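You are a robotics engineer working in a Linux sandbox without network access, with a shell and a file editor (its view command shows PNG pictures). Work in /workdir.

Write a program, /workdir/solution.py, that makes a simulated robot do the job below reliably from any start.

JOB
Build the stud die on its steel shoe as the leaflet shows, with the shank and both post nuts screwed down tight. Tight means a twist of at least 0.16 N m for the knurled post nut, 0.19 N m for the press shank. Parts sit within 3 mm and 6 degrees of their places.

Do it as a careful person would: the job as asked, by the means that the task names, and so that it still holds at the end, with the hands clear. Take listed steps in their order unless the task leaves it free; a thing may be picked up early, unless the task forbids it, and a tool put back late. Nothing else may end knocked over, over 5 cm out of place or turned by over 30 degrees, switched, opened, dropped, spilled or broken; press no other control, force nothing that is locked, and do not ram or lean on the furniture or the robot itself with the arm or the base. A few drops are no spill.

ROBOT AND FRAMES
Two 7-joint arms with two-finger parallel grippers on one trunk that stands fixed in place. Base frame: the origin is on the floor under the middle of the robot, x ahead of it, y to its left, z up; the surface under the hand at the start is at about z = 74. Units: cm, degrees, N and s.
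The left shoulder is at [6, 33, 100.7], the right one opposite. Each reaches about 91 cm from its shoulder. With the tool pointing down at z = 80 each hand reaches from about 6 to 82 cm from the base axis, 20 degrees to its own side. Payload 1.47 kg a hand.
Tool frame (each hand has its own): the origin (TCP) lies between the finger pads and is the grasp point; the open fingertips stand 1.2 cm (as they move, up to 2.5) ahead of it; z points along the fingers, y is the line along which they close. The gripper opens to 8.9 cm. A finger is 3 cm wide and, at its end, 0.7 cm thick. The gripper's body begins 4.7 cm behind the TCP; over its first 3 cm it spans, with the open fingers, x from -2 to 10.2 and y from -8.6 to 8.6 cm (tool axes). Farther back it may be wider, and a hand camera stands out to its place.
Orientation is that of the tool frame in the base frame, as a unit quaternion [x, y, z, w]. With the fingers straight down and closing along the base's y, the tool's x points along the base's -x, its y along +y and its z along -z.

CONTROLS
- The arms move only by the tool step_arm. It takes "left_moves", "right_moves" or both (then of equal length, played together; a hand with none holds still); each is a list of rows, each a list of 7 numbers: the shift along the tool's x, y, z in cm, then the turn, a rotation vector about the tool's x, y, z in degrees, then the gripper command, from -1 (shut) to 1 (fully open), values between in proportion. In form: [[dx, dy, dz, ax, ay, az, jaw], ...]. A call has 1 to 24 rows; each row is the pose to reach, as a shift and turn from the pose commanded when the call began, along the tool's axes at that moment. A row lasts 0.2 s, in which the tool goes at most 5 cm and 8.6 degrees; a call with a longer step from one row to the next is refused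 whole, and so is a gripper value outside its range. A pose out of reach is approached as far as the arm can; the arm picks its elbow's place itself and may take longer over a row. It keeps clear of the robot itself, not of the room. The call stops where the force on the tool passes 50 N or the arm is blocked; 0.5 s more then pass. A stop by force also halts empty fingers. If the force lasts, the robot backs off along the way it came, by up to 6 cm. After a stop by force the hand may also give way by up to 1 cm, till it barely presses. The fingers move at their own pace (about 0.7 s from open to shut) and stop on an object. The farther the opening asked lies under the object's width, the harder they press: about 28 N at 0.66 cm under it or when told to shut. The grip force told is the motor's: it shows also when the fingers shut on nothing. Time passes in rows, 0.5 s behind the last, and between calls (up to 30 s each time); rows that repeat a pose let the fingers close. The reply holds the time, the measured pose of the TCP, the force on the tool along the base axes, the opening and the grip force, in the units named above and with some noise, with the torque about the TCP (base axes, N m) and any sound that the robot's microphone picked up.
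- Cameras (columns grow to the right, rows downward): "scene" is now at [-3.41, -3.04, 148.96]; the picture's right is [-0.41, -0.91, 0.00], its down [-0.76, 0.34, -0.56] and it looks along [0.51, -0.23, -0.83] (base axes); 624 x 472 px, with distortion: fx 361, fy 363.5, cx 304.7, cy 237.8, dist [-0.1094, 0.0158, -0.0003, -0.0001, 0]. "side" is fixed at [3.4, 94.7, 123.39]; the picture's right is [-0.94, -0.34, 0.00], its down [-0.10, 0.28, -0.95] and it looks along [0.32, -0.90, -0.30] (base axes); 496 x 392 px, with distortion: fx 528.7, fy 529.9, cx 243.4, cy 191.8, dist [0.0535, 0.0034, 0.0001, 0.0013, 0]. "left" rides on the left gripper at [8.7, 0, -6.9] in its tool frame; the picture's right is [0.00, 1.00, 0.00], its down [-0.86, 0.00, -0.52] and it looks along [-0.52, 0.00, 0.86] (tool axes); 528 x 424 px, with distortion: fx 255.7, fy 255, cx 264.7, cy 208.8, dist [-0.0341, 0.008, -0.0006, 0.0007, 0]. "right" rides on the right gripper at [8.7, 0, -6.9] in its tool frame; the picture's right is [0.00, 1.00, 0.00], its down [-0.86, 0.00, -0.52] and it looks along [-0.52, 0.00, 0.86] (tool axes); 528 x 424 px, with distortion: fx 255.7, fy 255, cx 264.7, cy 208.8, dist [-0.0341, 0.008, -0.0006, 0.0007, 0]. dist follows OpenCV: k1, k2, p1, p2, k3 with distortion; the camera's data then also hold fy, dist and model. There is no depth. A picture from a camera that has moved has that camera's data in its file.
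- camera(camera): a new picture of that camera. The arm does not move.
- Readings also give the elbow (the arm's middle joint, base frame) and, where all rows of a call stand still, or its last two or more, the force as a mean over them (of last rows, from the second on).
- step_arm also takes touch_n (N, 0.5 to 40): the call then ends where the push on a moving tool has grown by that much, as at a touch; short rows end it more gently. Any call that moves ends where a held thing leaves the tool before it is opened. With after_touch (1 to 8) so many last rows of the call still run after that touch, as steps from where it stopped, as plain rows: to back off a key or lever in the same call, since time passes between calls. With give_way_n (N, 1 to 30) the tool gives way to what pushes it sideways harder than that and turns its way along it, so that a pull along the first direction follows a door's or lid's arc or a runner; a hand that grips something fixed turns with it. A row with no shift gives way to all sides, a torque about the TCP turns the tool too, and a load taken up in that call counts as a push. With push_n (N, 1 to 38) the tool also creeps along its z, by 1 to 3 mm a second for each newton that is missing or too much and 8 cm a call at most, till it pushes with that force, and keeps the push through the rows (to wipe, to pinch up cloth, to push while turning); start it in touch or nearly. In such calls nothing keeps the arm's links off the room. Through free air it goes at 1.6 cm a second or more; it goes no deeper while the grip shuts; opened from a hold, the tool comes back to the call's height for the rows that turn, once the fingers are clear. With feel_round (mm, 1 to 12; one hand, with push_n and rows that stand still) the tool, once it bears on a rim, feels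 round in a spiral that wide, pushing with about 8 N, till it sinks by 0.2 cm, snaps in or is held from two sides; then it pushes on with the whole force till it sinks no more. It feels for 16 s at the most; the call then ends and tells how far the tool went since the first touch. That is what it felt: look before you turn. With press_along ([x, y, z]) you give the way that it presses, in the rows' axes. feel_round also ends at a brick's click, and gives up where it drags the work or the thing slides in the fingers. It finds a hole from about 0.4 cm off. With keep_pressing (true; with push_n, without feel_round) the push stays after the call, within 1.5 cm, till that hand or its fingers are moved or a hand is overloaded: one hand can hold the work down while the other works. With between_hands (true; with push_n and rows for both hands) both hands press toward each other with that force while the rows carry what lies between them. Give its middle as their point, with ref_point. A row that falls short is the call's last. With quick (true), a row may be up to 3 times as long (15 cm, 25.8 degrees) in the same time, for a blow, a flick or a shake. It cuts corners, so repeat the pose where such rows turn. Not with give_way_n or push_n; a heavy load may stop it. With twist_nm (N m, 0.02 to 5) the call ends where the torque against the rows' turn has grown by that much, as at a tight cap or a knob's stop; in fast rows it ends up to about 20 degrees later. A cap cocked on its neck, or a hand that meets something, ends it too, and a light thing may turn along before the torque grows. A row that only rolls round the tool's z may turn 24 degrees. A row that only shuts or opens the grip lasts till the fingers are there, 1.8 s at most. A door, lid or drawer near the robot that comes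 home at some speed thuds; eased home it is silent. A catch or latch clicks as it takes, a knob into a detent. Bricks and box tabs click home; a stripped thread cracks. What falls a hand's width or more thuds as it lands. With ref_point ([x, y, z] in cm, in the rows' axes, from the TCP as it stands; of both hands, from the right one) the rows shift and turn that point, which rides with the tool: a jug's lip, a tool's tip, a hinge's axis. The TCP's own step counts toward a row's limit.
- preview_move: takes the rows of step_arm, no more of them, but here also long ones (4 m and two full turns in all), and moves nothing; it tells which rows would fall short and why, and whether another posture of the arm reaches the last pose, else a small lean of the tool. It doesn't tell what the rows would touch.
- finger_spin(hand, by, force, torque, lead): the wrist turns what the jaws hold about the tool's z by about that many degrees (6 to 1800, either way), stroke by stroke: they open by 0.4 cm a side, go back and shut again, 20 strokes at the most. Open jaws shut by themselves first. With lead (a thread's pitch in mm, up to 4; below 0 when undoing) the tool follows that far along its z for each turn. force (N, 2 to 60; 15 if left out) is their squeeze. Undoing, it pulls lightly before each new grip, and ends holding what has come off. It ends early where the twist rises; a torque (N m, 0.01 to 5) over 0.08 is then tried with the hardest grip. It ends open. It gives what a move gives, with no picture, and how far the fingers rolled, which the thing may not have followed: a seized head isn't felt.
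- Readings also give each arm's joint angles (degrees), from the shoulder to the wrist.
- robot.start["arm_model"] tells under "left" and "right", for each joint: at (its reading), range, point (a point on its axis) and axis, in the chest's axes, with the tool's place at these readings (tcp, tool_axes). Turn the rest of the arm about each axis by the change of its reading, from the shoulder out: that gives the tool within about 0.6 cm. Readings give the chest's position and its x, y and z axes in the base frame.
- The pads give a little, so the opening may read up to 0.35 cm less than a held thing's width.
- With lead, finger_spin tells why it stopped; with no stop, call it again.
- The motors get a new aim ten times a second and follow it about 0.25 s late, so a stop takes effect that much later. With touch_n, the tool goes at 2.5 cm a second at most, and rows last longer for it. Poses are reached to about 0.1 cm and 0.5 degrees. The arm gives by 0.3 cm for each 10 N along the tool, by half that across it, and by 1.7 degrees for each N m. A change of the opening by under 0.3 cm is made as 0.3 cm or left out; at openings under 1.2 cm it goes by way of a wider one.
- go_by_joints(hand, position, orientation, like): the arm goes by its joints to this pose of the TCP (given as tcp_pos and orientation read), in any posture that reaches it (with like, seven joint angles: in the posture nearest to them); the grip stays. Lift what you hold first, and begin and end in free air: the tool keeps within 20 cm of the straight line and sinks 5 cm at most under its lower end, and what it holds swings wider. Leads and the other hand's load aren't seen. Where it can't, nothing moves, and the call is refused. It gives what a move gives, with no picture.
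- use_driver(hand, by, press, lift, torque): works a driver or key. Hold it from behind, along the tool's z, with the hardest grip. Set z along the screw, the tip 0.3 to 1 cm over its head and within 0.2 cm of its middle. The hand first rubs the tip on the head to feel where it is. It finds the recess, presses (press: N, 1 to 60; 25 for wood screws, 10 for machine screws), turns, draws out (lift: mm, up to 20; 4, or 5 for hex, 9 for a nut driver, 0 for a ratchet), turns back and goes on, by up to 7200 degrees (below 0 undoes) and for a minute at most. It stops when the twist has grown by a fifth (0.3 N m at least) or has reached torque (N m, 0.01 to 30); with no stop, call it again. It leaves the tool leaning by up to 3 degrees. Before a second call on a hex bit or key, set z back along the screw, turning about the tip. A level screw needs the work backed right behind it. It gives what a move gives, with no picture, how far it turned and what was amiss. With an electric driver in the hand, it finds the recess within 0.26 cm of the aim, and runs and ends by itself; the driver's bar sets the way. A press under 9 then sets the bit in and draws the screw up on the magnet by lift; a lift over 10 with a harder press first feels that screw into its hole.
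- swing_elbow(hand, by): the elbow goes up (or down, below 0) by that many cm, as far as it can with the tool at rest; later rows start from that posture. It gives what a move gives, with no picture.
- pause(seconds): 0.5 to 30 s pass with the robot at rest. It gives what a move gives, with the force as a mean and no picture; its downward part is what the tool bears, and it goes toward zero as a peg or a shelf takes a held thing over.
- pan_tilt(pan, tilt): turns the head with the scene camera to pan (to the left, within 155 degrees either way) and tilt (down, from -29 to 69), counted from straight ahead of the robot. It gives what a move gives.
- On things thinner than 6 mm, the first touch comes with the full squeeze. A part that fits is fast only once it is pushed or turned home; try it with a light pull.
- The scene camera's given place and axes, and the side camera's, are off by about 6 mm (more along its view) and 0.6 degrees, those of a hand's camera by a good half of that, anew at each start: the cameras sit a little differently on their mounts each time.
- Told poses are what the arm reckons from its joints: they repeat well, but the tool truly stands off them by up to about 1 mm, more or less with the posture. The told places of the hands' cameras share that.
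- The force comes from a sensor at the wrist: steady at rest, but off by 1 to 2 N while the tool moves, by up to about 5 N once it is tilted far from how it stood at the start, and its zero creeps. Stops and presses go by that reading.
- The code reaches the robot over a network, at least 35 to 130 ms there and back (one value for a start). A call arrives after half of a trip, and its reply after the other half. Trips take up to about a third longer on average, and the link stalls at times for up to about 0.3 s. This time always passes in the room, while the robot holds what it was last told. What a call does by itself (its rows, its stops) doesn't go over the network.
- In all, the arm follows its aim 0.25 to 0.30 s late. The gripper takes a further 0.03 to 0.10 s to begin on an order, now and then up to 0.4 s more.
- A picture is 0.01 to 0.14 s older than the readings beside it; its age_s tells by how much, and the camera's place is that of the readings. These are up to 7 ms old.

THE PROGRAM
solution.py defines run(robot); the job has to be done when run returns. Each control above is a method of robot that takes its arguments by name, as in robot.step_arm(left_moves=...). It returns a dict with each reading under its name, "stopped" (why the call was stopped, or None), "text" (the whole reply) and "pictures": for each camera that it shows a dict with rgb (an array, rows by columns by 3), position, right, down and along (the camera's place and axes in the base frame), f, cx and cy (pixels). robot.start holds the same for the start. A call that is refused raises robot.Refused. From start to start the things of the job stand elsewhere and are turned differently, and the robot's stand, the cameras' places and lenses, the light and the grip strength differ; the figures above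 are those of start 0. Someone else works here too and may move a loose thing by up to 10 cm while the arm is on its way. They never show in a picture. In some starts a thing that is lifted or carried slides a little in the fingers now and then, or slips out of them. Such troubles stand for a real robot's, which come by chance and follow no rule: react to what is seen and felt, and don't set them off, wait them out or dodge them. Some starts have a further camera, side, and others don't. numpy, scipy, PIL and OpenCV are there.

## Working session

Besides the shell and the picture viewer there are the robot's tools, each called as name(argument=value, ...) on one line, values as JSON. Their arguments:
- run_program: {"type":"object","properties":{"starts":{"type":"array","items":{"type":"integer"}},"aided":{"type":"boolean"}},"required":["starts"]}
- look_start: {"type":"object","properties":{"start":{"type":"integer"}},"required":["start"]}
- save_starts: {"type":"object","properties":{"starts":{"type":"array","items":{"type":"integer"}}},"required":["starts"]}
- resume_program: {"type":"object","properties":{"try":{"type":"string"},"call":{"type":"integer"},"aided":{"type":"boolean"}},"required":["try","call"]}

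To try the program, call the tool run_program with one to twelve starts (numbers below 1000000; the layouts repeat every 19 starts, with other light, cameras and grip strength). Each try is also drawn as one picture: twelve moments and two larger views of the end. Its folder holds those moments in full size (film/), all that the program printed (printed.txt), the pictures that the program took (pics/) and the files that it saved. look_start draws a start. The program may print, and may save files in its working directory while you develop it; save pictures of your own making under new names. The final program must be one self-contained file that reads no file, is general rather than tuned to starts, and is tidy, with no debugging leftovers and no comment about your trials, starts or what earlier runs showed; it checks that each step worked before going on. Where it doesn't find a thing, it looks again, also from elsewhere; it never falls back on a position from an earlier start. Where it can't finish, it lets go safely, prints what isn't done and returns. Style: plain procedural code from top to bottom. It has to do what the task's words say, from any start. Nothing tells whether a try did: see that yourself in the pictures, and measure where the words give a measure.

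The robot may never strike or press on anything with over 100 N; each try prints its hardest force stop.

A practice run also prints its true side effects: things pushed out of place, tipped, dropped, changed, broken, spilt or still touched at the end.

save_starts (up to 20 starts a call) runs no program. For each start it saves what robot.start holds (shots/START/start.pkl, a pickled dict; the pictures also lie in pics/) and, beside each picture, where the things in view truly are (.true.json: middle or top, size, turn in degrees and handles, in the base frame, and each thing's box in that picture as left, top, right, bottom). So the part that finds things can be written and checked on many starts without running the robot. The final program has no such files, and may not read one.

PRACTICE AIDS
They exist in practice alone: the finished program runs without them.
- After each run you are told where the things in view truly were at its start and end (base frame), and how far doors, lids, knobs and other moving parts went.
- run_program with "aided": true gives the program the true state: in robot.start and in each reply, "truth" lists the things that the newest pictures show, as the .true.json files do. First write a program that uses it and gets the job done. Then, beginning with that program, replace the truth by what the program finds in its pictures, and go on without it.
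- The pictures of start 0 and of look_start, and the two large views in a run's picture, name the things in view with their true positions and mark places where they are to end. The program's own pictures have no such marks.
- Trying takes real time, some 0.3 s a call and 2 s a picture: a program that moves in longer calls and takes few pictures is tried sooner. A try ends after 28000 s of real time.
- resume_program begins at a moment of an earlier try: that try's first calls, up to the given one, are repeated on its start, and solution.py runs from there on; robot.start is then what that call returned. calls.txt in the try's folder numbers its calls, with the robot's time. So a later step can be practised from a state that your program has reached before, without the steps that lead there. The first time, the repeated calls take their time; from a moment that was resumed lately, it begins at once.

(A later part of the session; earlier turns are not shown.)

```bash
cd /workdir; cat src/a_base.py src/b_see.py
```

```text
"""Builds the stud die on its shoe, step by step as the leaflet shows.

The hand cameras are first calibrated on the shoe's pockets and on their own
fingers, and the table is surveyed. Each part is then looked at from close by,
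gripped, measured in the fingers against its seat, lowered by touch and checked.
Lengths are in cm and angles in degrees. A tool pose is a position, a yaw (at 0
the camera is on the robot's side) and a tilt (above 0 the camera's side is up).
"""
from types import SimpleNamespace as Record

import cv2
import numpy as np
from scipy.optimize import least_squares
from scipy.spatial.transform import Rotation

TABLE = 74.0
HANDS = ("right", "left")
SHOULDER = {"right": np.array([6.0, -33.0, 100.7]), "left": np.array([6.0, 33.0, 100.7])}
MIRROR = {"right": 1, "left": -1}
OPEN = 8.88
HIGH = 105.0
UP = np.array([0.0, 0.0, 1.0])
CAMERA_AT = np.array([8.664, 0.0, -6.923])
CAMERA_AXES = np.array([[0.0, 1.0, 0.0], [-0.85591, 0.0, -0.51713], [-0.51713, 0.0, 0.85591]])


class Trouble(Exception):
    """A step did not go as it should."""


# ---------------------------------------------------------------- geometry

def wrap(angle):
    return (angle + 180.0) % 360.0 - 180.0


def turned(vector):
    """The rotation matrix of a rotation vector."""
    return cv2.Rodrigues(np.radians(np.asarray(vector, float)))[0]


def heading(angle):
    return np.array([np.cos(np.radians(angle)), np.sin(np.radians(angle)), 0.0])


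def at_height(point, z):
    return np.array([point[0], point[1], z], float)


def distance(a, b):
    """The distance between two points as seen from above."""
    return float(np.hypot(a[0] - b[0], a[1] - b[1]))


def bearing(hand, point):
    return np.degrees(np.arctan2(point[1] - SHOULDER[hand][1], point[0] - SHOULDER[hand][0]))


def tool_axes(yaw, tilt):
    return turned([0, 0, yaw]) @ turned([0, tilt, 0]) @ np.diag([-1.0, 1.0, -1.0])


def wrist_turn(hand, point, yaw):
    """How far the last joint stands from its middle with the tool at this yaw."""
    return wrap(bearing(hand, point) - yaw - 180.0)


def fingertip(opening):
    """How far the fingertips stand ahead of the TCP."""
    return np.sqrt(5.5 ** 2 - (opening / 2 - 0.9) ** 2) - 2.97


def reaches(hand, position, yaw, tilt):
    """Whether the arm gets its wrist to where this tool pose needs it."""
    along = tool_axes(yaw, tilt)[:, 2]
    flange = position - 26.9 * along - SHOULDER[hand]
    across = flange - (flange @ along) * along
    return 15.0 < np.linalg.norm(flange - 7.6 * across / np.linalg.norm(across)) < 64.0


def within_reach(hand, position, turn, tilt):
    """The nearest position on the way to the shoulder that the tool reaches, and the yaw there."""
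    yaw = bearing(hand, position) - 180.0 - turn
    position = np.array(position, float)
    while distance(position, SHOULDER[hand]) > 30 and not reaches(hand, position, yaw, tilt):
        position -= heading(bearing(hand, position))
    return position, yaw


def box_points(x, y, z, spacing=0.4):
    """Points all over the faces of a box given by its three ranges."""
    ticks = [np.linspace(low, high, int(np.ceil((high - low) / spacing)) + 1) for low, high in (x, y, z)]
    points = np.stack(np.meshgrid(*ticks, indexing="ij"), -1)
    outer = np.ones(points.shape[:3], bool)
    outer[1:-1, 1:-1, 1:-1] = False
    return points[outer]


def finger_boxes(opening):
    """Boxes in the tool frame that hold the fingers and their links."""
    tip, half = fingertip(opening), opening / 2
    boxes = []
    for wide, thick, z in ((1.6, 0.7, (tip - 1.0, tip)), (1.6, 1.35, (tip - 3.2, tip - 1.0)),
                           (1.7, 2.4, (tip - 4.6, tip - 3.2)), (1.7, 3.3, (tip - 5.6, tip - 4.6)),
                           (2.0, min(5.0, 8.7 - half), (-8.5, tip - 5.6))):
        boxes += [((-wide, wide), (half, half + thick), z), ((-wide, wide), (-half - thick, -half), z)]
    return boxes


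# ------------------------------------------------------------------ motion

def tcp(job, hand):
    return np.array(job.reading[hand + "_tcp_pos"], float)


def read_pose(job, hand):
    return tcp(job, hand), Rotation.from_quat(job.reading[hand + "_orientation"]).as_matrix()


def attitude(axes):
    """The yaw and tilt of a tool's axes."""
    yaw = np.degrees(np.arctan2(-axes[0, 1], axes[1, 1]))
    return yaw, np.degrees(np.arctan2(-axes[:, 2] @ heading(yaw), -axes[2, 2]))


def opening_of(job, hand):
    return job.reading[hand + "_grip_width"]


def follow(job, hand, poses, **options):
    """Plays (position, axes) poses as rows; tells whether the robot stopped on the way.

    Rows count from the pose last commanded, which is reckoned in job.aim and drawn toward the readings.
    """
    jaw = float(np.clip(job.opening[hand] / (OPEN / 2) - 1, -1, 1))
    for first in range(0, len(poses), 24):
        batch, (origin, axes) = poses[first:first + 24], job.aim[hand]
        rows = [[*(axes.T @ (position - origin)).tolist(),
                 *Rotation.from_matrix(axes.T @ aim).as_rotvec(degrees=True).tolist(), jaw] for position, aim in batch]
        job.reading = job.robot.step_arm(**{hand + "_moves": rows}, **options)
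        job.aim[hand] = batch[-1]
        if job.reading["stopped"]:
            position, axes = min(batch, key=lambda pose: np.linalg.norm(pose[0] - tcp(job, hand)))
            job.aim[hand] = at_height(position, tcp(job, hand)[2]), axes
            break
    (position, axes), (seen_position, seen_axes) = job.aim[hand], read_pose(job, hand)
    shift, turn = seen_position - position, Rotation.from_matrix(axes.T @ seen_axes).as_rotvec(degrees=True)
    if np.linalg.norm(shift) > 0.3 or np.linalg.norm(turn) > 1.2:
        job.aim[hand] = seen_position, seen_axes
    elif "touch_n" not in options:
        job.aim[hand] = position + 0.35 * shift, axes @ turned(0.25 * turn)
    globals().setdefault("ERR", []).append([*shift, *turn, len(poses), bool(job.reading["stopped"])])  # DEV
    return bool(job.reading["stopped"])


def straight_line(hand, start, goal, stride):
    """Poses between two (position, turn, tilt) poses, near enough to each other to be rows."""
    yaws = [bearing(hand, position) - 180.0 - turn for position, turn, _ in (start, goal)]
    count = int(max(1, np.ceil(np.linalg.norm(goal[0] - start[0]) / stride),
                    np.ceil(np.hypot(yaws[1] - yaws[0], goal[2] - start[2]) / 8.0)))
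    return [(start[0] + (goal[0] - start[0]) * share,
             tool_axes(yaws[0] + (yaws[1] - yaws[0]) * share, start[2] + (goal[2] - start[2]) * share))
            for share in np.arange(1, count + 1) / count]


def stance(job, hand):
    """The tool's present (position, turn, tilt)."""
    position, (yaw, tilt) = job.aim[hand][0], attitude(job.aim[hand][1])
    last_joint = job.reading[hand + "_joint angles"][6] * MIRROR[hand]
    return position, last_joint + wrap(wrist_turn(hand, position, yaw) - last_joint), tilt


def glide(job, hand, position, yaw, tilt, stride=4.5):
    """Moves the tool in a straight line through free air."""
    goal = np.array(position, float), wrist_turn(hand, position, yaw), tilt
    poses = straight_line(hand, stance(job, hand), goal, stride)
    if follow(job, hand, poses + poses[-1:] * 2):
        raise Trouble("the %s arm was stopped on its way: %s" % (hand, job.reading["stopped"]))


def unfold(job, hand, position, tilt):
    """Goes by the joints to a pose in free air, with the elbow straight above the arm's line."""
    angle = bearing(hand, position)
    job.reading = job.robot.go_by_joints(
        hand=hand, position=[float(value) for value in position],
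        orientation=Rotation.from_matrix(tool_axes(angle - 180.0, tilt)).as_quat().tolist(),
        like=[float(MIRROR[hand] * angle), -10, 0, 115, 0, 65, 0])
    job.aim[hand] = read_pose(job, hand)


# ------------------------------------------------------------------ seeing

def look(job, hand):
    """A picture from a hand's camera, freed of distortion, with its colours set against the wood's."""
    picture = job.robot.camera(camera=hand)["pictures"][hand]
    lens = np.array([[picture["f"], 0, picture["cx"]], [0, picture["fy"], picture["cy"]], [0, 0, 1]], float)
    rows, columns = picture["rgb"].shape[:2]
    maps = cv2.initUndistortRectifyMap(lens, np.array(picture["dist"], float), None, lens, (columns, rows), cv2.CV_32F)
    image = cv2.GaussianBlur(cv2.remap(picture["rgb"].astype(np.float32) / 255, *maps, cv2.INTER_CUBIC), (0, 0), 0.7)
    seen_axes = np.array([picture["right"], picture["down"], picture["along"]], float)
    view = Record(hand=hand, lens=lens, image=image, mount=job.mount[hand], position=tcp(job, hand),
                  axes=Rotation.from_matrix(seen_axes.T @ CAMERA_AXES).as_matrix())

    free = np.zeros((rows, columns), np.uint8)
    free[3:rows - 34, 3:-3] = 1
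    for x, y, z in finger_boxes(opening_of(job, hand)):
        corners = box_points((x[0] - 0.1, x[1] + 0.1), (y[0] - 0.1, y[1] + 0.1), z, 9) @ view.axes.T + view.position
        cv2.fillConvexPoly(free, cv2.convexHull(project(view, corners).astype(np.int32)), 0)
    view.free = free

    logs = np.log(np.maximum(image, 0) + 0.03)
    warmth, redness = logs[..., 0] - logs[..., 2], logs[..., 0] - logs[..., 1]
    wood = (free > 0) & (warmth > 0.45) & (redness > 0.2 * warmth) & (redness < 0.55 * warmth)
    if wood.mean() > 0.04:
        job.wood[hand] = np.median(logs[wood], 0)
    pixels = np.stack([*np.meshgrid(np.arange(columns), np.arange(rows)), np.ones((rows, columns))], -1)
    rays = pixels @ np.linalg.inv(lens).T @ seen_axes
    steepness = np.clip(-rays[..., 2] / np.linalg.norm(rays, axis=2), 0, 1)
    view.layers = np.dstack([logs - job.wood[hand], free * steepness ** 4]).astype(np.float32)
    globals().get("VIEWS", []).append(view)  # DEV
    return view


def camera_matrix(view, mount=None):
    """The 3 x 4 projection of a view; mount is the camera's shift and turn on the gripper."""
    mount = view.mount if mount is None else mount
    axes = CAMERA_AXES @ turned(mount[3:]).T @ view.axes.T
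    return view.lens @ np.column_stack([axes, -axes @ (view.position + view.axes @ (CAMERA_AT + mount[:3]))])


def project(view, points, mount=None):
    matrix = camera_matrix(view, mount)
    scaled = points @ matrix[:, :3].T + matrix[:, 3]
    return scaled[:, :2] / np.maximum(scaled[:, 2:], 1e-3)


def blank_out(view, points):
    """Has a view disregard what lies behind the convex hull of some points."""
    ahead = points[points @ camera_matrix(view)[2, :3] + camera_matrix(view)[2, 3] > 1.0]
    if len(ahead):
        cv2.fillConvexPoly(view.free, cv2.convexHull(project(view, ahead).astype(np.int32)), 0)
        view.layers[..., 3] *= view.free


def from_above(view, z, corner, size, cell):
    """A view's colours and weights on a level grid at height z; columns run along x, rows along y."""
    grid = np.array([[cell, 0, corner[0]], [0, cell, corner[1]], [0, 0, z], [0, 0, 1]])
    return cv2.warpPerspective(view.layers, camera_matrix(view) @ grid, size,
                               flags=cv2.INTER_LINEAR | cv2.WARP_INVERSE_MAP)


def likeness(colours, tint):
    """How much colours, given as logarithms against the wood's, look like a named tint: 0 to 1."""
    light = colours.mean(-1)
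    cool, red = colours[..., 2] - colours[..., 0], colours[..., 0] - colours[..., 1]
    if tint == "wood":
        margin = np.minimum(np.minimum((0.24 - np.abs(cool)) / 0.1, (0.13 - np.abs(red)) / 0.06), (light + 0.8) / 0.2)
    elif tint == "steel":
        margin = np.minimum((cool - 0.15) / 0.2, (1.2 - cool) / 0.2)
    elif tint == "dark":
        margin = np.minimum((-0.25 - light) / 0.3, (1.2 - cool) / 0.2)
    elif tint == "blue":
        margin = (cool - 0.9) / 0.3
    elif tint == "red":
        margin = (red - 0.25) / 0.2
    else:
        margin = np.minimum((0.05 - cool) / 0.15 + np.maximum(light, 0) / 0.15, (0.15 - red) / 0.1)
    return np.clip(margin, 0, 1)


def evidence(views, z, corner, size, cell, tint):
    """Edge directions (as doubled angles) and a tint's likeness at height z, as a mean over views."""
    total, weight = np.zeros((size[1], size[0], 3), np.float32), np.full((size[1], size[0], 1), 0.02, np.float32)
    for view in views:
        patch = from_above(view, z, corner, size, cell)
        share = cv2.erode(patch[..., 3], np.ones((3, 3)))[..., None]
        if share.any():
            height = view.position[2] + 8.0 - z
            dx, dy = (cv2.Sobel(patch, -1, *order, scale=height / (2040 * cell))[..., :3] for order in ((1, 0), (0, 1)))
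            xx, yy, xy = (dx * dx).sum(2), (dy * dy).sum(2), (dx * dy).sum(2)
            strength = xx + yy + 0.05 ** 2
            total += share * np.dstack([(xx - yy) / strength, 2 * xy / strength, likeness(patch[..., :3], tint)])
            weight += share
    return total / weight


def ring(x, y, z, radius, count=None):
    """Edge samples of a level circle: rows of a point and a tangent."""
    angles = np.linspace(0, 2 * np.pi, count or int(16 + 12 * radius), endpoint=False)
    cos, sin, flat = np.cos(angles), np.sin(angles), np.zeros(len(angles))
    return np.column_stack([x + radius * cos, y + radius * sin, z + flat, -sin, cos, flat])


def segment(start, end, count):
    start, end = np.array(start, float), np.array(end, float)
    return np.column_stack([np.linspace(start, end, count), np.tile((end - start) / np.linalg.norm(end - start), (count, 1))])


def outline(length, width, z, inset=0.5):
    """Edge samples of a level rectangle that is long along x, without its corners."""
    x, y = length / 2, width / 2
    sides = [segment((inset - x, sign * y, z), (x - inset, sign * y, z), int(2 * length)) for sign in (1, -1)]
    ends = [segment((sign * x, inset - y, z), (sign * x, y - inset, z), int(4 * width)) for sign in (1, -1)]
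    return np.vstack(sides + ends)


def placed(edges, position, axes):
    return np.column_stack([edges[:, :3] @ axes.T + position, edges[:, 3:] @ axes.T])


def search(views, shape, centre, span, cell, yaws=(0.0,), floor=TABLE, count=1):
    """The best places of a shape that stands on a floor, within span of centre: records, best first."""
    margin = int(np.linalg.norm(np.vstack([shape.edges, shape.around])[:, :2], axis=1).max() / cell) + 2
    half = np.ceil(np.broadcast_to(span, 2) / cell).astype(int)
    corner = np.array(centre[:2]) - (half + margin) * cell
    size = tuple(int(value) for value in 2 * (half + margin) + 1)
    field = evidence(views, floor + shape.edges[0, 2], corner, size, cell, shape.tint)
    scores = []
    for yaw in yaws:
        template = np.zeros((2 * margin + 1, 2 * margin + 1, 3), np.float32)
        edges, face, around = (placed(samples, 0, turned([0, 0, yaw])) for samples in (shape.edges, shape.face, shape.around))
        doubled = -(edges[:, 3] + 1j * edges[:, 4]) ** 2 * 0.7 / len(edges)
        for samples, channel, value in ((edges, 0, doubled.real), (edges, 1, doubled.imag), (face, 2, 0.3 / len(face)),
                                        (around, 2, -0.4 / max(len(around), 1))):
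            column, row = (np.round(samples[:, :2] / cell).astype(int) + margin).T
            np.add.at(template, (row, column, channel), value)
        scores.append(cv2.matchTemplate(field, template, cv2.TM_CCORR))
    best, best_yaw = np.max(scores, 0), np.argmax(scores, 0)
    found = []
    for _ in range(count):
        row, column = np.unravel_index(best.argmax(), best.shape)
        found.append(Record(score=float(best[row, column]), yaw=float(yaws[best_yaw[row, column]]),
                            position=at_height(corner + (np.array([column, row]) + margin) * cell, floor)))
        cv2.circle(best, (int(column), int(row)), int(2.0 / cell), -1.0, -1)
    return found


def nearest_edges(view, pixels, normals, reach, polarity):
    """The strongest edge within reach of each pixel along its normal, and whether there is one.

    Where polarity is not 0 it tells whether the picture has to get brighter or darker along the normal.
    """
    steps = np.arange(-reach - 1, reach + 1.01, 0.25)
    lines = pixels[:, None] + steps[None, :, None] * normals[:, None]
    tangents = (normals @ [[0, 1], [-1, 0]])[:, None]
    profiles = sum(cv2.remap(view.image, (lines + side * tangents).astype(np.float32), None, cv2.INTER_CUBIC)
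                   for side in (-1, 0, 1)) / 3
    slopes = profiles[:, 4:] - profiles[:, :-4]
    strength = np.linalg.norm(slopes, axis=2) * (np.reshape(polarity, (-1, 1)) * slopes.sum(2) >= 0)
    peak, each = np.clip(strength.argmax(1), 2, strength.shape[1] - 3), np.arange(len(pixels))
    before, top, after = (strength[each, peak + shift] for shift in (-2, 0, 2))
    offsets = steps[2:-2][peak] + 0.25 * (before - after) / np.minimum(before - 2 * top + after, -1e-9)
    return pixels + offsets[:, None] * normals, (top > before) & (top > after) & (top > 0.012)


def fit_edges(views, model, guess, spread, reaches=(3, 2, 1.5), polarity=0, on_fingers=False):
    """Fits a model's numbers to the edges in views; gives them and the share of its edges that is seen.

    model(numbers, view) gives the edge samples and the camera's mount; spread is how far each
    number is expected to lie from its guess.
    """
    guess, spread = np.array(guess, float), np.array(spread, float)

    def misses(change):
        parts = []
        for view, (edge, normal, good) in zip(views, sightings):
            edges, mount = model(guess + change * spread, view)
            parts.append(((project(view, edges[good, :3], mount) - edge[good]) * normal[good]).sum(1))
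        return np.concatenate(parts)

    def costs(change):
        errors = misses(change)
        return np.concatenate([np.sign(errors) * scale * np.sqrt(np.log1p((errors / scale) ** 2)), 0.7 * change])

    change = np.zeros(len(guess))
    for reach in reaches:
        sightings, visible, scale = [], 0, max(0.3, reach / 4)
        for view in views:
            edges, mount = model(guess + change * spread, view)
            pixels = project(view, edges[:, :3], mount)
            normal = (project(view, edges[:, :3] + 0.01 * edges[:, 3:], mount) - pixels) @ [[0, -1], [1, 0]]
            normal /= np.linalg.norm(normal, axis=1, keepdims=True) + 1e-12
            edge, good = nearest_edges(view, pixels, normal, reach, polarity)
            column, row = np.clip(pixels, 0, np.array(view.free.shape[::-1]) - 1).astype(int).T
            inside = (view.free[row, column] > 0) | on_fingers
            sightings.append((edge, normal, good & inside))
            visible += inside.sum()
        change = least_squares(costs, change, method="lm", diff_step=None, max_nfev=60 * len(guess)).x
    return guess + change * spread, float((np.abs(misses(change)) < 0.8).sum() / max(visible, 10))
```

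```bash
cd /workdir; cat src/c_shapes.py src/d_survey.py
```

```text
# ---------------------------------------------------------------- the parts

NOTHING = np.zeros((0, 6))


def flat(length, width, height, tint, depth=None, holes=()):
    """A block that is long along x; depth is how far below its top the fingertips go."""
    return Record(edges=np.vstack([outline(length, width, height), *holes]), face=outline(length - 1.0, width - 1.0, height),
                  around=NOTHING, foot=NOTHING, round=False, length=length, width=width, height=height, tint=tint, depth=depth)


def upright(width, height, tint, depth, rims, foot):
    """A round part that stands on end; rims and foot are the (radius, height) of its top's edges and its lowest edge."""
    outer, inner = rims[0][0], rims[-1][0]
    face = [(outer + inner) / 2] if len(rims) > 1 else [0.3 * outer, 0.55 * outer, 0.8 * outer]
    return Record(edges=np.vstack([ring(0, 0, z, radius) for radius, z in rims]), foot=ring(0, 0, foot[1], foot[0], 96)[34:63],
                  face=np.vstack([ring(0, 0, height, radius) for radius in face]), around=NOTHING,
                  round=True, length=width, width=width, height=height, tint=tint, depth=depth)


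def on_its_side(shape, grooved=False):
    """A shiny round part that lies with its axis along x, on bare wood."""
    half, radius = shape.height / 2, shape.width / 2
    across = [segment((x, -0.45 * radius, 1.8 * radius), (x, 0.45 * radius, 1.8 * radius), 12)
              for x in (-half, half) + grooved * (-0.25, 0.25)]
    streaks = [segment((sign * 0.7, y * radius, 1.8 * radius), (sign * (half - 0.4), y * radius, 1.8 * radius), 6)
               for y in (-0.85, -0.4, 0.4, 0.85) for sign in (1, -1)]
    return Record(edges=np.vstack(across + streaks), face=outline(shape.height - 0.8, 0.8 * radius, 2 * radius, 0.1),
                  around=outline(shape.height + 2.4, shape.width + 2.4, 0), round=False,
                  length=shape.height, width=shape.width, height=shape.width, tint=shape.tint)


POCKETS = np.vstack([ring(0, 0, 2.39, 2.25)] + [ring(x, 0, 2.39, 1.305) for x in (4.6, -4.6)]
                    + [ring(x, y, 2.39, 0.685) for x in (3.8, -3.8) for y in (3.1, -3.1)])
SHOE = flat(22.6, 10.5, 2.4, "steel", holes=[POCKETS])
RACK = flat(16.0, 7.0, 1.8, "dark")
LEAFLET = Record(edges=segment((-21, 0, 0), (21, 0, 0), 100), tint="steel", around=NOTHING,
                 face=np.vstack([segment((-21, y, 0), (21, y, 0), 100) for y in (0.4, 0.8)]))
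SHAPES = {
    "punch plate": flat(21.6, 5.4, 1.3, "steel", 1.05, [ring(side * x, 0, 1.3, radius) for side in (1, -1)
                                                        for x, radius in ((8.8, 0.88), (4.6, 0.756), (2.5, 0.545))]),
    "keeper plate": flat(12.4, 4.4, 1.0, "red", 0.8, [ring(x, 0, 1.0, 0.54) for x in (-2.5, 0, 2.5)]),
    "die spring": upright(3.15, 4.5, "blue", 1.8, [(1.576, 4.46), (0.864, 4.46)], (1.575, 0.08)),
    "bronze pilot": upright(4.3, 3.2, "gold", 1.6, [(1.85, 3.2)], (2.15, 0.13)),
    "post nut": upright(2.75, 1.2, "steel", 1.0, [(1.35, 1.24), (0.52, 1.19)], (1.375, 0.06)),
    "stop collar": upright(3.0, 2.5, "dark", 1.3, [(1.496, 2.44), (0.943, 2.5)], (1.5, 0.06)),
    "anvil": upright(2.4, 2.6, "steel", 1.0, [(1.1, 2.6), (0.54, 2.42)], (1.2, 0.05)),
    "shank": upright(2.5, 4.15, "steel", 1.6, [(1.1, 4.15)], (1.25, 0.05)),
    "headed dowel": upright(1.6, 4.2, "gold", 1.0, [(0.72, 4.2)], (0.5, 0.25)),
    "nest pin": upright(1.2, 3.4, "steel", 1.1, [(0.5, 3.2)], (0.6, 0.1)),
    "punch": upright(2.16, 4.9, "dark", 0.85, [(1.055, 4.9)], (0.45, 0.1)),
}
LYING = {"shank": on_its_side(SHAPES["shank"], True)}
RACKED = ("headed dowel", "nest pin", "punch")
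POST_TOP = 14.45
STUD_TOP = 4.3
FINGER_EDGES = np.vstack([samples * [1, side, 1, side, 1, side] for side in (1, -1) for samples in (
    segment((1.593, 4.95, 0.95), (1.593, 4.65, 0.95), 5), segment((0.9, 4.4, 0.99), (-1.2, 4.4, 0.99), 12),
    segment((-1.5, 4.452, 0.55), (-1.5, 4.452, -2.45), 20), segment((1.5, 5.212, -0.1), (1.5, 5.212, 0.75), 8),
    segment((1.5, 5.318, -2.25), (1.5, 5.3, -0.55), 14))])


def seats(kind, places, foot, mouth, base):
    """Where parts go: places along and across the base, the height of the part's foot when it is home,
    and the height at which the foot meets what takes it."""
    return [Record(kind=kind, along=along, across=across, foot=TABLE + foot, mouth=TABLE + mouth, base=base, part=None)
            for along, across in places]


def leaflet_steps():
    posts = [(8.8, 0), (-8.8, 0)]
    return (seats("anvil", [(4.6, 0), (-4.6, 0)], 1.3, 2.5, "pockets") + seats("bronze pilot", [(0, 0)], 1.3, 2.5, "pockets")
            + seats("nest pin", [(3.8, 3.1), (3.8, -3.1), (-3.8, 3.1), (-3.8, -3.1)], 1.3, 2.5, "pockets")
            + seats("stop collar", posts, 2.5, POST_TOP, "posts") + seats("die spring", posts, 5.0, POST_TOP, "posts")
            + seats("punch plate", [(0, 0)], 9.5, POST_TOP, "posts")
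            + seats("punch", [(4.6, 0), (-4.6, 0)], 6.9, 10.8, "punch plate")
            + seats("keeper plate", [(0, 0)], 11.8, 13.8, "punch plate")
            + seats("headed dowel", [(2.5, 0), (-2.5, 0)], 9.8, 12.8, "keeper plate")
            + seats("shank", [(0, 0)], 12.7, 13.7, "keeper plate") + seats("post nut", posts, 13.3, POST_TOP, "posts"))


def own_point(thing, along, across, z):
    """A point given along and across a thing, at height z."""
    return at_height(thing.position + along * heading(thing.yaw) + across * heading(thing.yaw + 90), z)


def covers(thing, length, width, point):
    """Whether a point lies in a rectangle round a thing."""
    offset = point - thing.position
    return abs(offset @ heading(thing.yaw)) < length / 2 and abs(offset @ heading(thing.yaw + 90)) < width / 2


def shape_of(part):
    return LYING[part.kind] if part.lying else SHAPES[part.kind]


# ------------------------------------------------------- the room and its map

MAP_CELL = 0.2
MAP_SIZE = (550, 800)
MARGINS = ((1.6, 0.0), (1.0, 0.3), (0.6, 0.8), (0.2, 2.5))


def map_cells(job, points):
    """The (column, row) of points in the height map."""
    cells = np.round((np.asarray(points)[..., :2] - job.corner) / MAP_CELL).astype(np.int32)
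    return np.clip(cells, 0, np.array(MAP_SIZE, np.int32) - 1)


def paint(job, heights, thing, length, width, top):
    """Raises the map to top over a rectangle round a thing, or over a disc if width is None."""
    if width is None:
        border = ring(0, 0, 0, length / 2)[:, :2]
    else:
        border = np.array([[1, 1], [1, -1], [-1, -1], [-1, 1]]) * [length / 2, width / 2]
    mask = np.zeros(heights.shape, np.uint8)
    cv2.fillConvexPoly(mask, map_cells(job, [own_point(thing, x, y, 0) for x, y in border]), 1)
    heights[mask > 0] = np.maximum(heights[mask > 0], top)


def paint_things(job, heights, without=None):
    paint(job, heights, job.shoe, 24.8, 11.2, TABLE + 2.5)
    paint(job, heights, job.rack, 17.5, 8.0, TABLE + RACK.height)
    for part in job.parts + [seat.part for seat in job.seats if seat.part]:
        if part is not without:
            shape = shape_of(part)
            top = part.position[2] + (shape.width if part.lying else shape.height)
            paint(job, heights, part, shape.length, None if shape.round else shape.width, top)
            if part.kind == "punch plate":
                paint(job, heights, part, 1.0, None, part.position[2] + STUD_TOP)
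    return heights


def chart_room(job, views):
    """Maps the table's edges, the wall, the leaflet and whatever else is not part of the job."""
    wood = evidence(views, TABLE, job.corner, MAP_SIZE, MAP_CELL, "wood")[..., 2]
    x, y = np.meshgrid(*(job.corner[axis] + MAP_CELL * np.arange(MAP_SIZE[axis]) for axis in (0, 1)))
    bare = cv2.erode((wood > 0.7).astype(np.uint8), np.ones((11, 11))) > 0
    front, side = np.percentile(x[bare], 0.2) - 1.0, np.percentile(y[bare], 0.2) - 1.0
    known = cv2.dilate(paint_things(job, np.zeros(wood.shape, np.float32)), np.ones((15, 15))) > 0
    other = cv2.morphologyEx(((wood < 0.3) & ~known).astype(np.uint8), cv2.MORPH_OPEN, np.ones((5, 5))) > 0
    job.ground = np.where(other & (x > front + 2.0), TABLE + 5.0, TABLE).astype(np.float32)
    job.ground[y < side - 1.0] = TABLE + 100.0
    job.tabletop = (x > front + 4.0) & (y > side + 4.0)
    if job.leaflet:
        offsets = np.dstack([x, y]) - job.leaflet.position[:2]
        along, behind = offsets @ heading(job.leaflet.yaw)[:2], offsets @ heading(job.leaflet.yaw + 90)[:2]
        under = (np.abs(along) < 21.3) & (behind > 0) & (behind < 24)
        job.ground[under] = TABLE + np.minimum(0.8 + 1.8 * behind[under], 27.0)


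def obstacles(job, without=None):
    """Height maps of all that is in the way, one for each margin, widened by it."""
    heights = paint_things(job, job.ground.copy(), without)
    kernels = [cv2.getStructuringElement(cv2.MORPH_ELLIPSE, (2 * round(margin / MAP_CELL) + 1,) * 2) for margin, _ in MARGINS]
    return [cv2.dilate(heights, kernel) for kernel in kernels]


def gripper_points(opening):
    """Points all over the gripper, its camera and the wrist, in the tool frame."""
    boxes = finger_boxes(opening) + [((-2.1, 2.75), (-5.6, 5.6), (-8.7, -4.42)), ((-3.3, 3.3), (-5.6, 5.6), (-12.0, -8.7)),
                                     ((-5.6, -2.1), (-2.2, 2.2), (-11.0, -7.5)), ((7.4, 11.1), (-2.2, 2.2), (-10.0, -6.1)),
                                     ((3.3, 11.1), (-2.2, 2.2), (-12.0, -9.7))]
    return np.vstack([box_points(*box, 0.5) for box in boxes] + [box_points((-5, 5), (-5, 5), (-32, -12), 1.5)])


def crowding(job, maps, points, position, axes):
    """What it costs to have the tool's points at this pose: 0 with room to spare, infinite where they hit."""
    world = points @ axes.T + position
    column, row = map_cells(job, world).T
    low = world[world[:, 2] < TABLE + POST_TOP + 0.08]
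    radius = np.where(low[:, 2] > TABLE + POST_TOP - 1.05, 0.5, 0.8)
    gap = min(np.min(np.linalg.norm(low[:, :2] - own_point(job.shoe, along, 0, 0)[:2], axis=1) - radius, initial=9.0)
              for along in (8.8, -8.8))
    for heights, (margin, cost) in zip(maps, MARGINS):
        if gap > margin and (world[:, 2] > heights[row, column] + 0.08).all():
            return cost + 3.0 * max(1.2 - gap, 0.0)
    return np.inf


# -------------------------------------------------------------- the survey

def rise(job, hand, z):
    position, turn, tilt = stance(job, hand)
    if position[2] < z - 0.5:
        glide(job, hand, *within_reach(hand, at_height(position, z), turn, tilt), tilt)


def look_down(job, hand, spot, z=HIGH):
    """A picture of the table round a spot, from above everything that stands on it."""
    glide(job, hand, *within_reach(hand, at_height(spot, z) - 6.0 * heading(bearing(hand, spot)), 0, 20), 20)
    return look(job, hand)


def park(job, hand):
    """Takes an empty hand up and out of the other one's way."""
    rise(job, hand, HIGH)
    rest = np.array([30.0, job.shoe.position[1] - 33.0 if hand == "right" else 52.0, HIGH + 3])
    glide(job, hand, rest, bearing(hand, rest) - 180.0, 0)
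    if abs(job.reading[hand + "_joint angles"][2]) > 45:
        unfold(job, hand, rest, 0)


def call_on(job, hand):
    """Makes this the working hand."""
    if job.working != hand:
        park(job, job.working)
        job.working = hand


def find_shoe(job):
    for hand in HANDS:
        position, turn, tilt = stance(job, hand)
        follow(job, hand, straight_line(hand, (position, turn, tilt), (at_height(position, 114.0), turn, tilt), 4.5))
    unfold(job, "left", (30.0, 52.0, 112.0), 0)
    unfold(job, "right", (44.0, -20.0, 112.0), 20)
    for spot in ((52, -18), (40, -18), (66, -18), (52, -38), (52, 8)):
        shoe = search([look_down(job, "right", spot, 112.0)], SHOE, spot, (28, 36), 0.2, np.arange(0, 180, 2.5))[0]
        if shoe.score > 0.58:
            return shoe
    raise Trouble("the shoe was not found")


def calibrate(job, hand):
    """Finds how the camera sits on the gripper, from its fingers and from the shoe seen all round."""
    def model(numbers, view):
        pockets = placed(POCKETS, numbers[6:9], turned([numbers[9], numbers[10], 0]) @ turned([0, 0, numbers[11]]))
        return np.vstack([pockets, placed(FINGER_EDGES, view.position, view.axes)]), numbers[:6]

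    call_on(job, hand)
    spread = [0.25, 0.25, 0.35, 0.3, 0.3, 0.3, 0.5, 0.5, 0.1, 0.2, 0.2, 1.0]
    for turns in ((135, 45, -45, -135), (-110, -20, 70, 145)):
        glide(job, hand, *within_reach(hand, at_height(job.shoe.position, HIGH), turns[0], 0), 0)
        views = []
        for turn, z in zip(turns, (TABLE + 20, TABLE + 26) * 2):
            glide(job, hand, *within_reach(hand, at_height(job.shoe.position, z), turn, 0), 0)
            views.append(look(job, hand))
        fits = [fit_edges(views, model, [0, 0, depth, 0, 0, 0, *job.shoe.position, 0, 0, job.shoe.yaw], spread,
                          (16, 11, 7, 5, 3, 2, 1.5), -1, True) for depth in (-0.5, 0.0, 0.5)]
        numbers, support = max(fits, key=lambda fit: fit[1])
        print("cal", hand, np.round(numbers, 2), round(support, 2))  # DEV
        if support > 0.75:
            job.mount[hand][:] = numbers[:6]
            job.shoe_for[hand] = Record(position=at_height(numbers[6:8], TABLE), yaw=numbers[11])
            return
    raise Trouble("the %s camera could not be calibrated" % hand)


def sweep(job, hand):
    """Pictures of this hand's side of the table."""
    call_on(job, hand)
    job.opening[hand] = OPEN
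    rise(job, hand, HIGH)
    return [look_down(job, hand, job.shoe.position[:2] + (x, -MIRROR[hand] * y))
            for x, y in ((-8, 10), (10, 10), (12, 36), (-8, 36))]


def find_parts(job, views):
    """Lists the parts that are still to be fitted, each where it scores best and nothing else is."""
    middle, span = job.shoe.position + [3, 0, 0], (26, 54)
    job.rack = search(views, RACK, middle, span, 0.2, np.arange(0, 180, 3.0))[0]
    taken = [(job.shoe, 25.5, 12.0), (job.rack, 18.0, 8.5)]
    job.parts = []
    for kind, shape in SHAPES.items():
        wanted = sum(seat.kind == kind and not seat.part for seat in job.seats)
        if not wanted:
            continue
        lying = kind == "shank"
        if kind in RACKED:
            found = search(views, shape, job.rack.position, 8, 0.1, floor=TABLE + 0.3, count=8)
        elif lying:
            found = search(views, LYING[kind], middle, span, 0.15, np.arange(0, 180, 10.0), count=60)
        elif shape.round:
            found = search(views, shape, middle, span, 0.1, count=30)
        else:
            found = search(views, shape, middle, span, 0.2, np.arange(0, 180, 3.0))
        scores = []  # DEV
        for part in found:
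            blocked = any(covers(*area, part.position) for area in taken if area[0] is not job.rack or kind not in RACKED)
            if not blocked: scores.append(int(100 * part.score))  # DEV
            if wanted and part.score > 0.5 and not blocked:
                part.kind, part.lying, part.read = kind, lying, False
                job.parts.append(part)
                taken.append((part, shape_of(part).length + 1.5, shape_of(part).width + 1.5))
                wanted -= 1
        print(kind.split()[-1], scores[:sum(p.kind == kind for p in job.parts) + 1], end=" ")  # DEV
    print()  # DEV


def find_leaflet(job, views):
    """Finds the leaning leaflet by its lower edge."""
    leaflet = search(views, LEAFLET, job.shoe.position + [17, 0, 0], (14, 24), 0.2, np.arange(-130, -50, 1.0))[0]
    job.leaflet = leaflet if leaflet.score > 0.6 else None


def survey(job, views):
    """Lists the loose parts, with the leaflet's drawings of them left out of the views."""
    if job.leaflet:
        sheet = np.array([own_point(job.leaflet, along, 0.5 * up, TABLE + 0.866 * up)
                          for along in np.linspace(-21.2, 21.2, 15) for up in np.linspace(0, 30, 11)])
        for view in views:
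            blank_out(view, sheet)
    find_parts(job, views)
```

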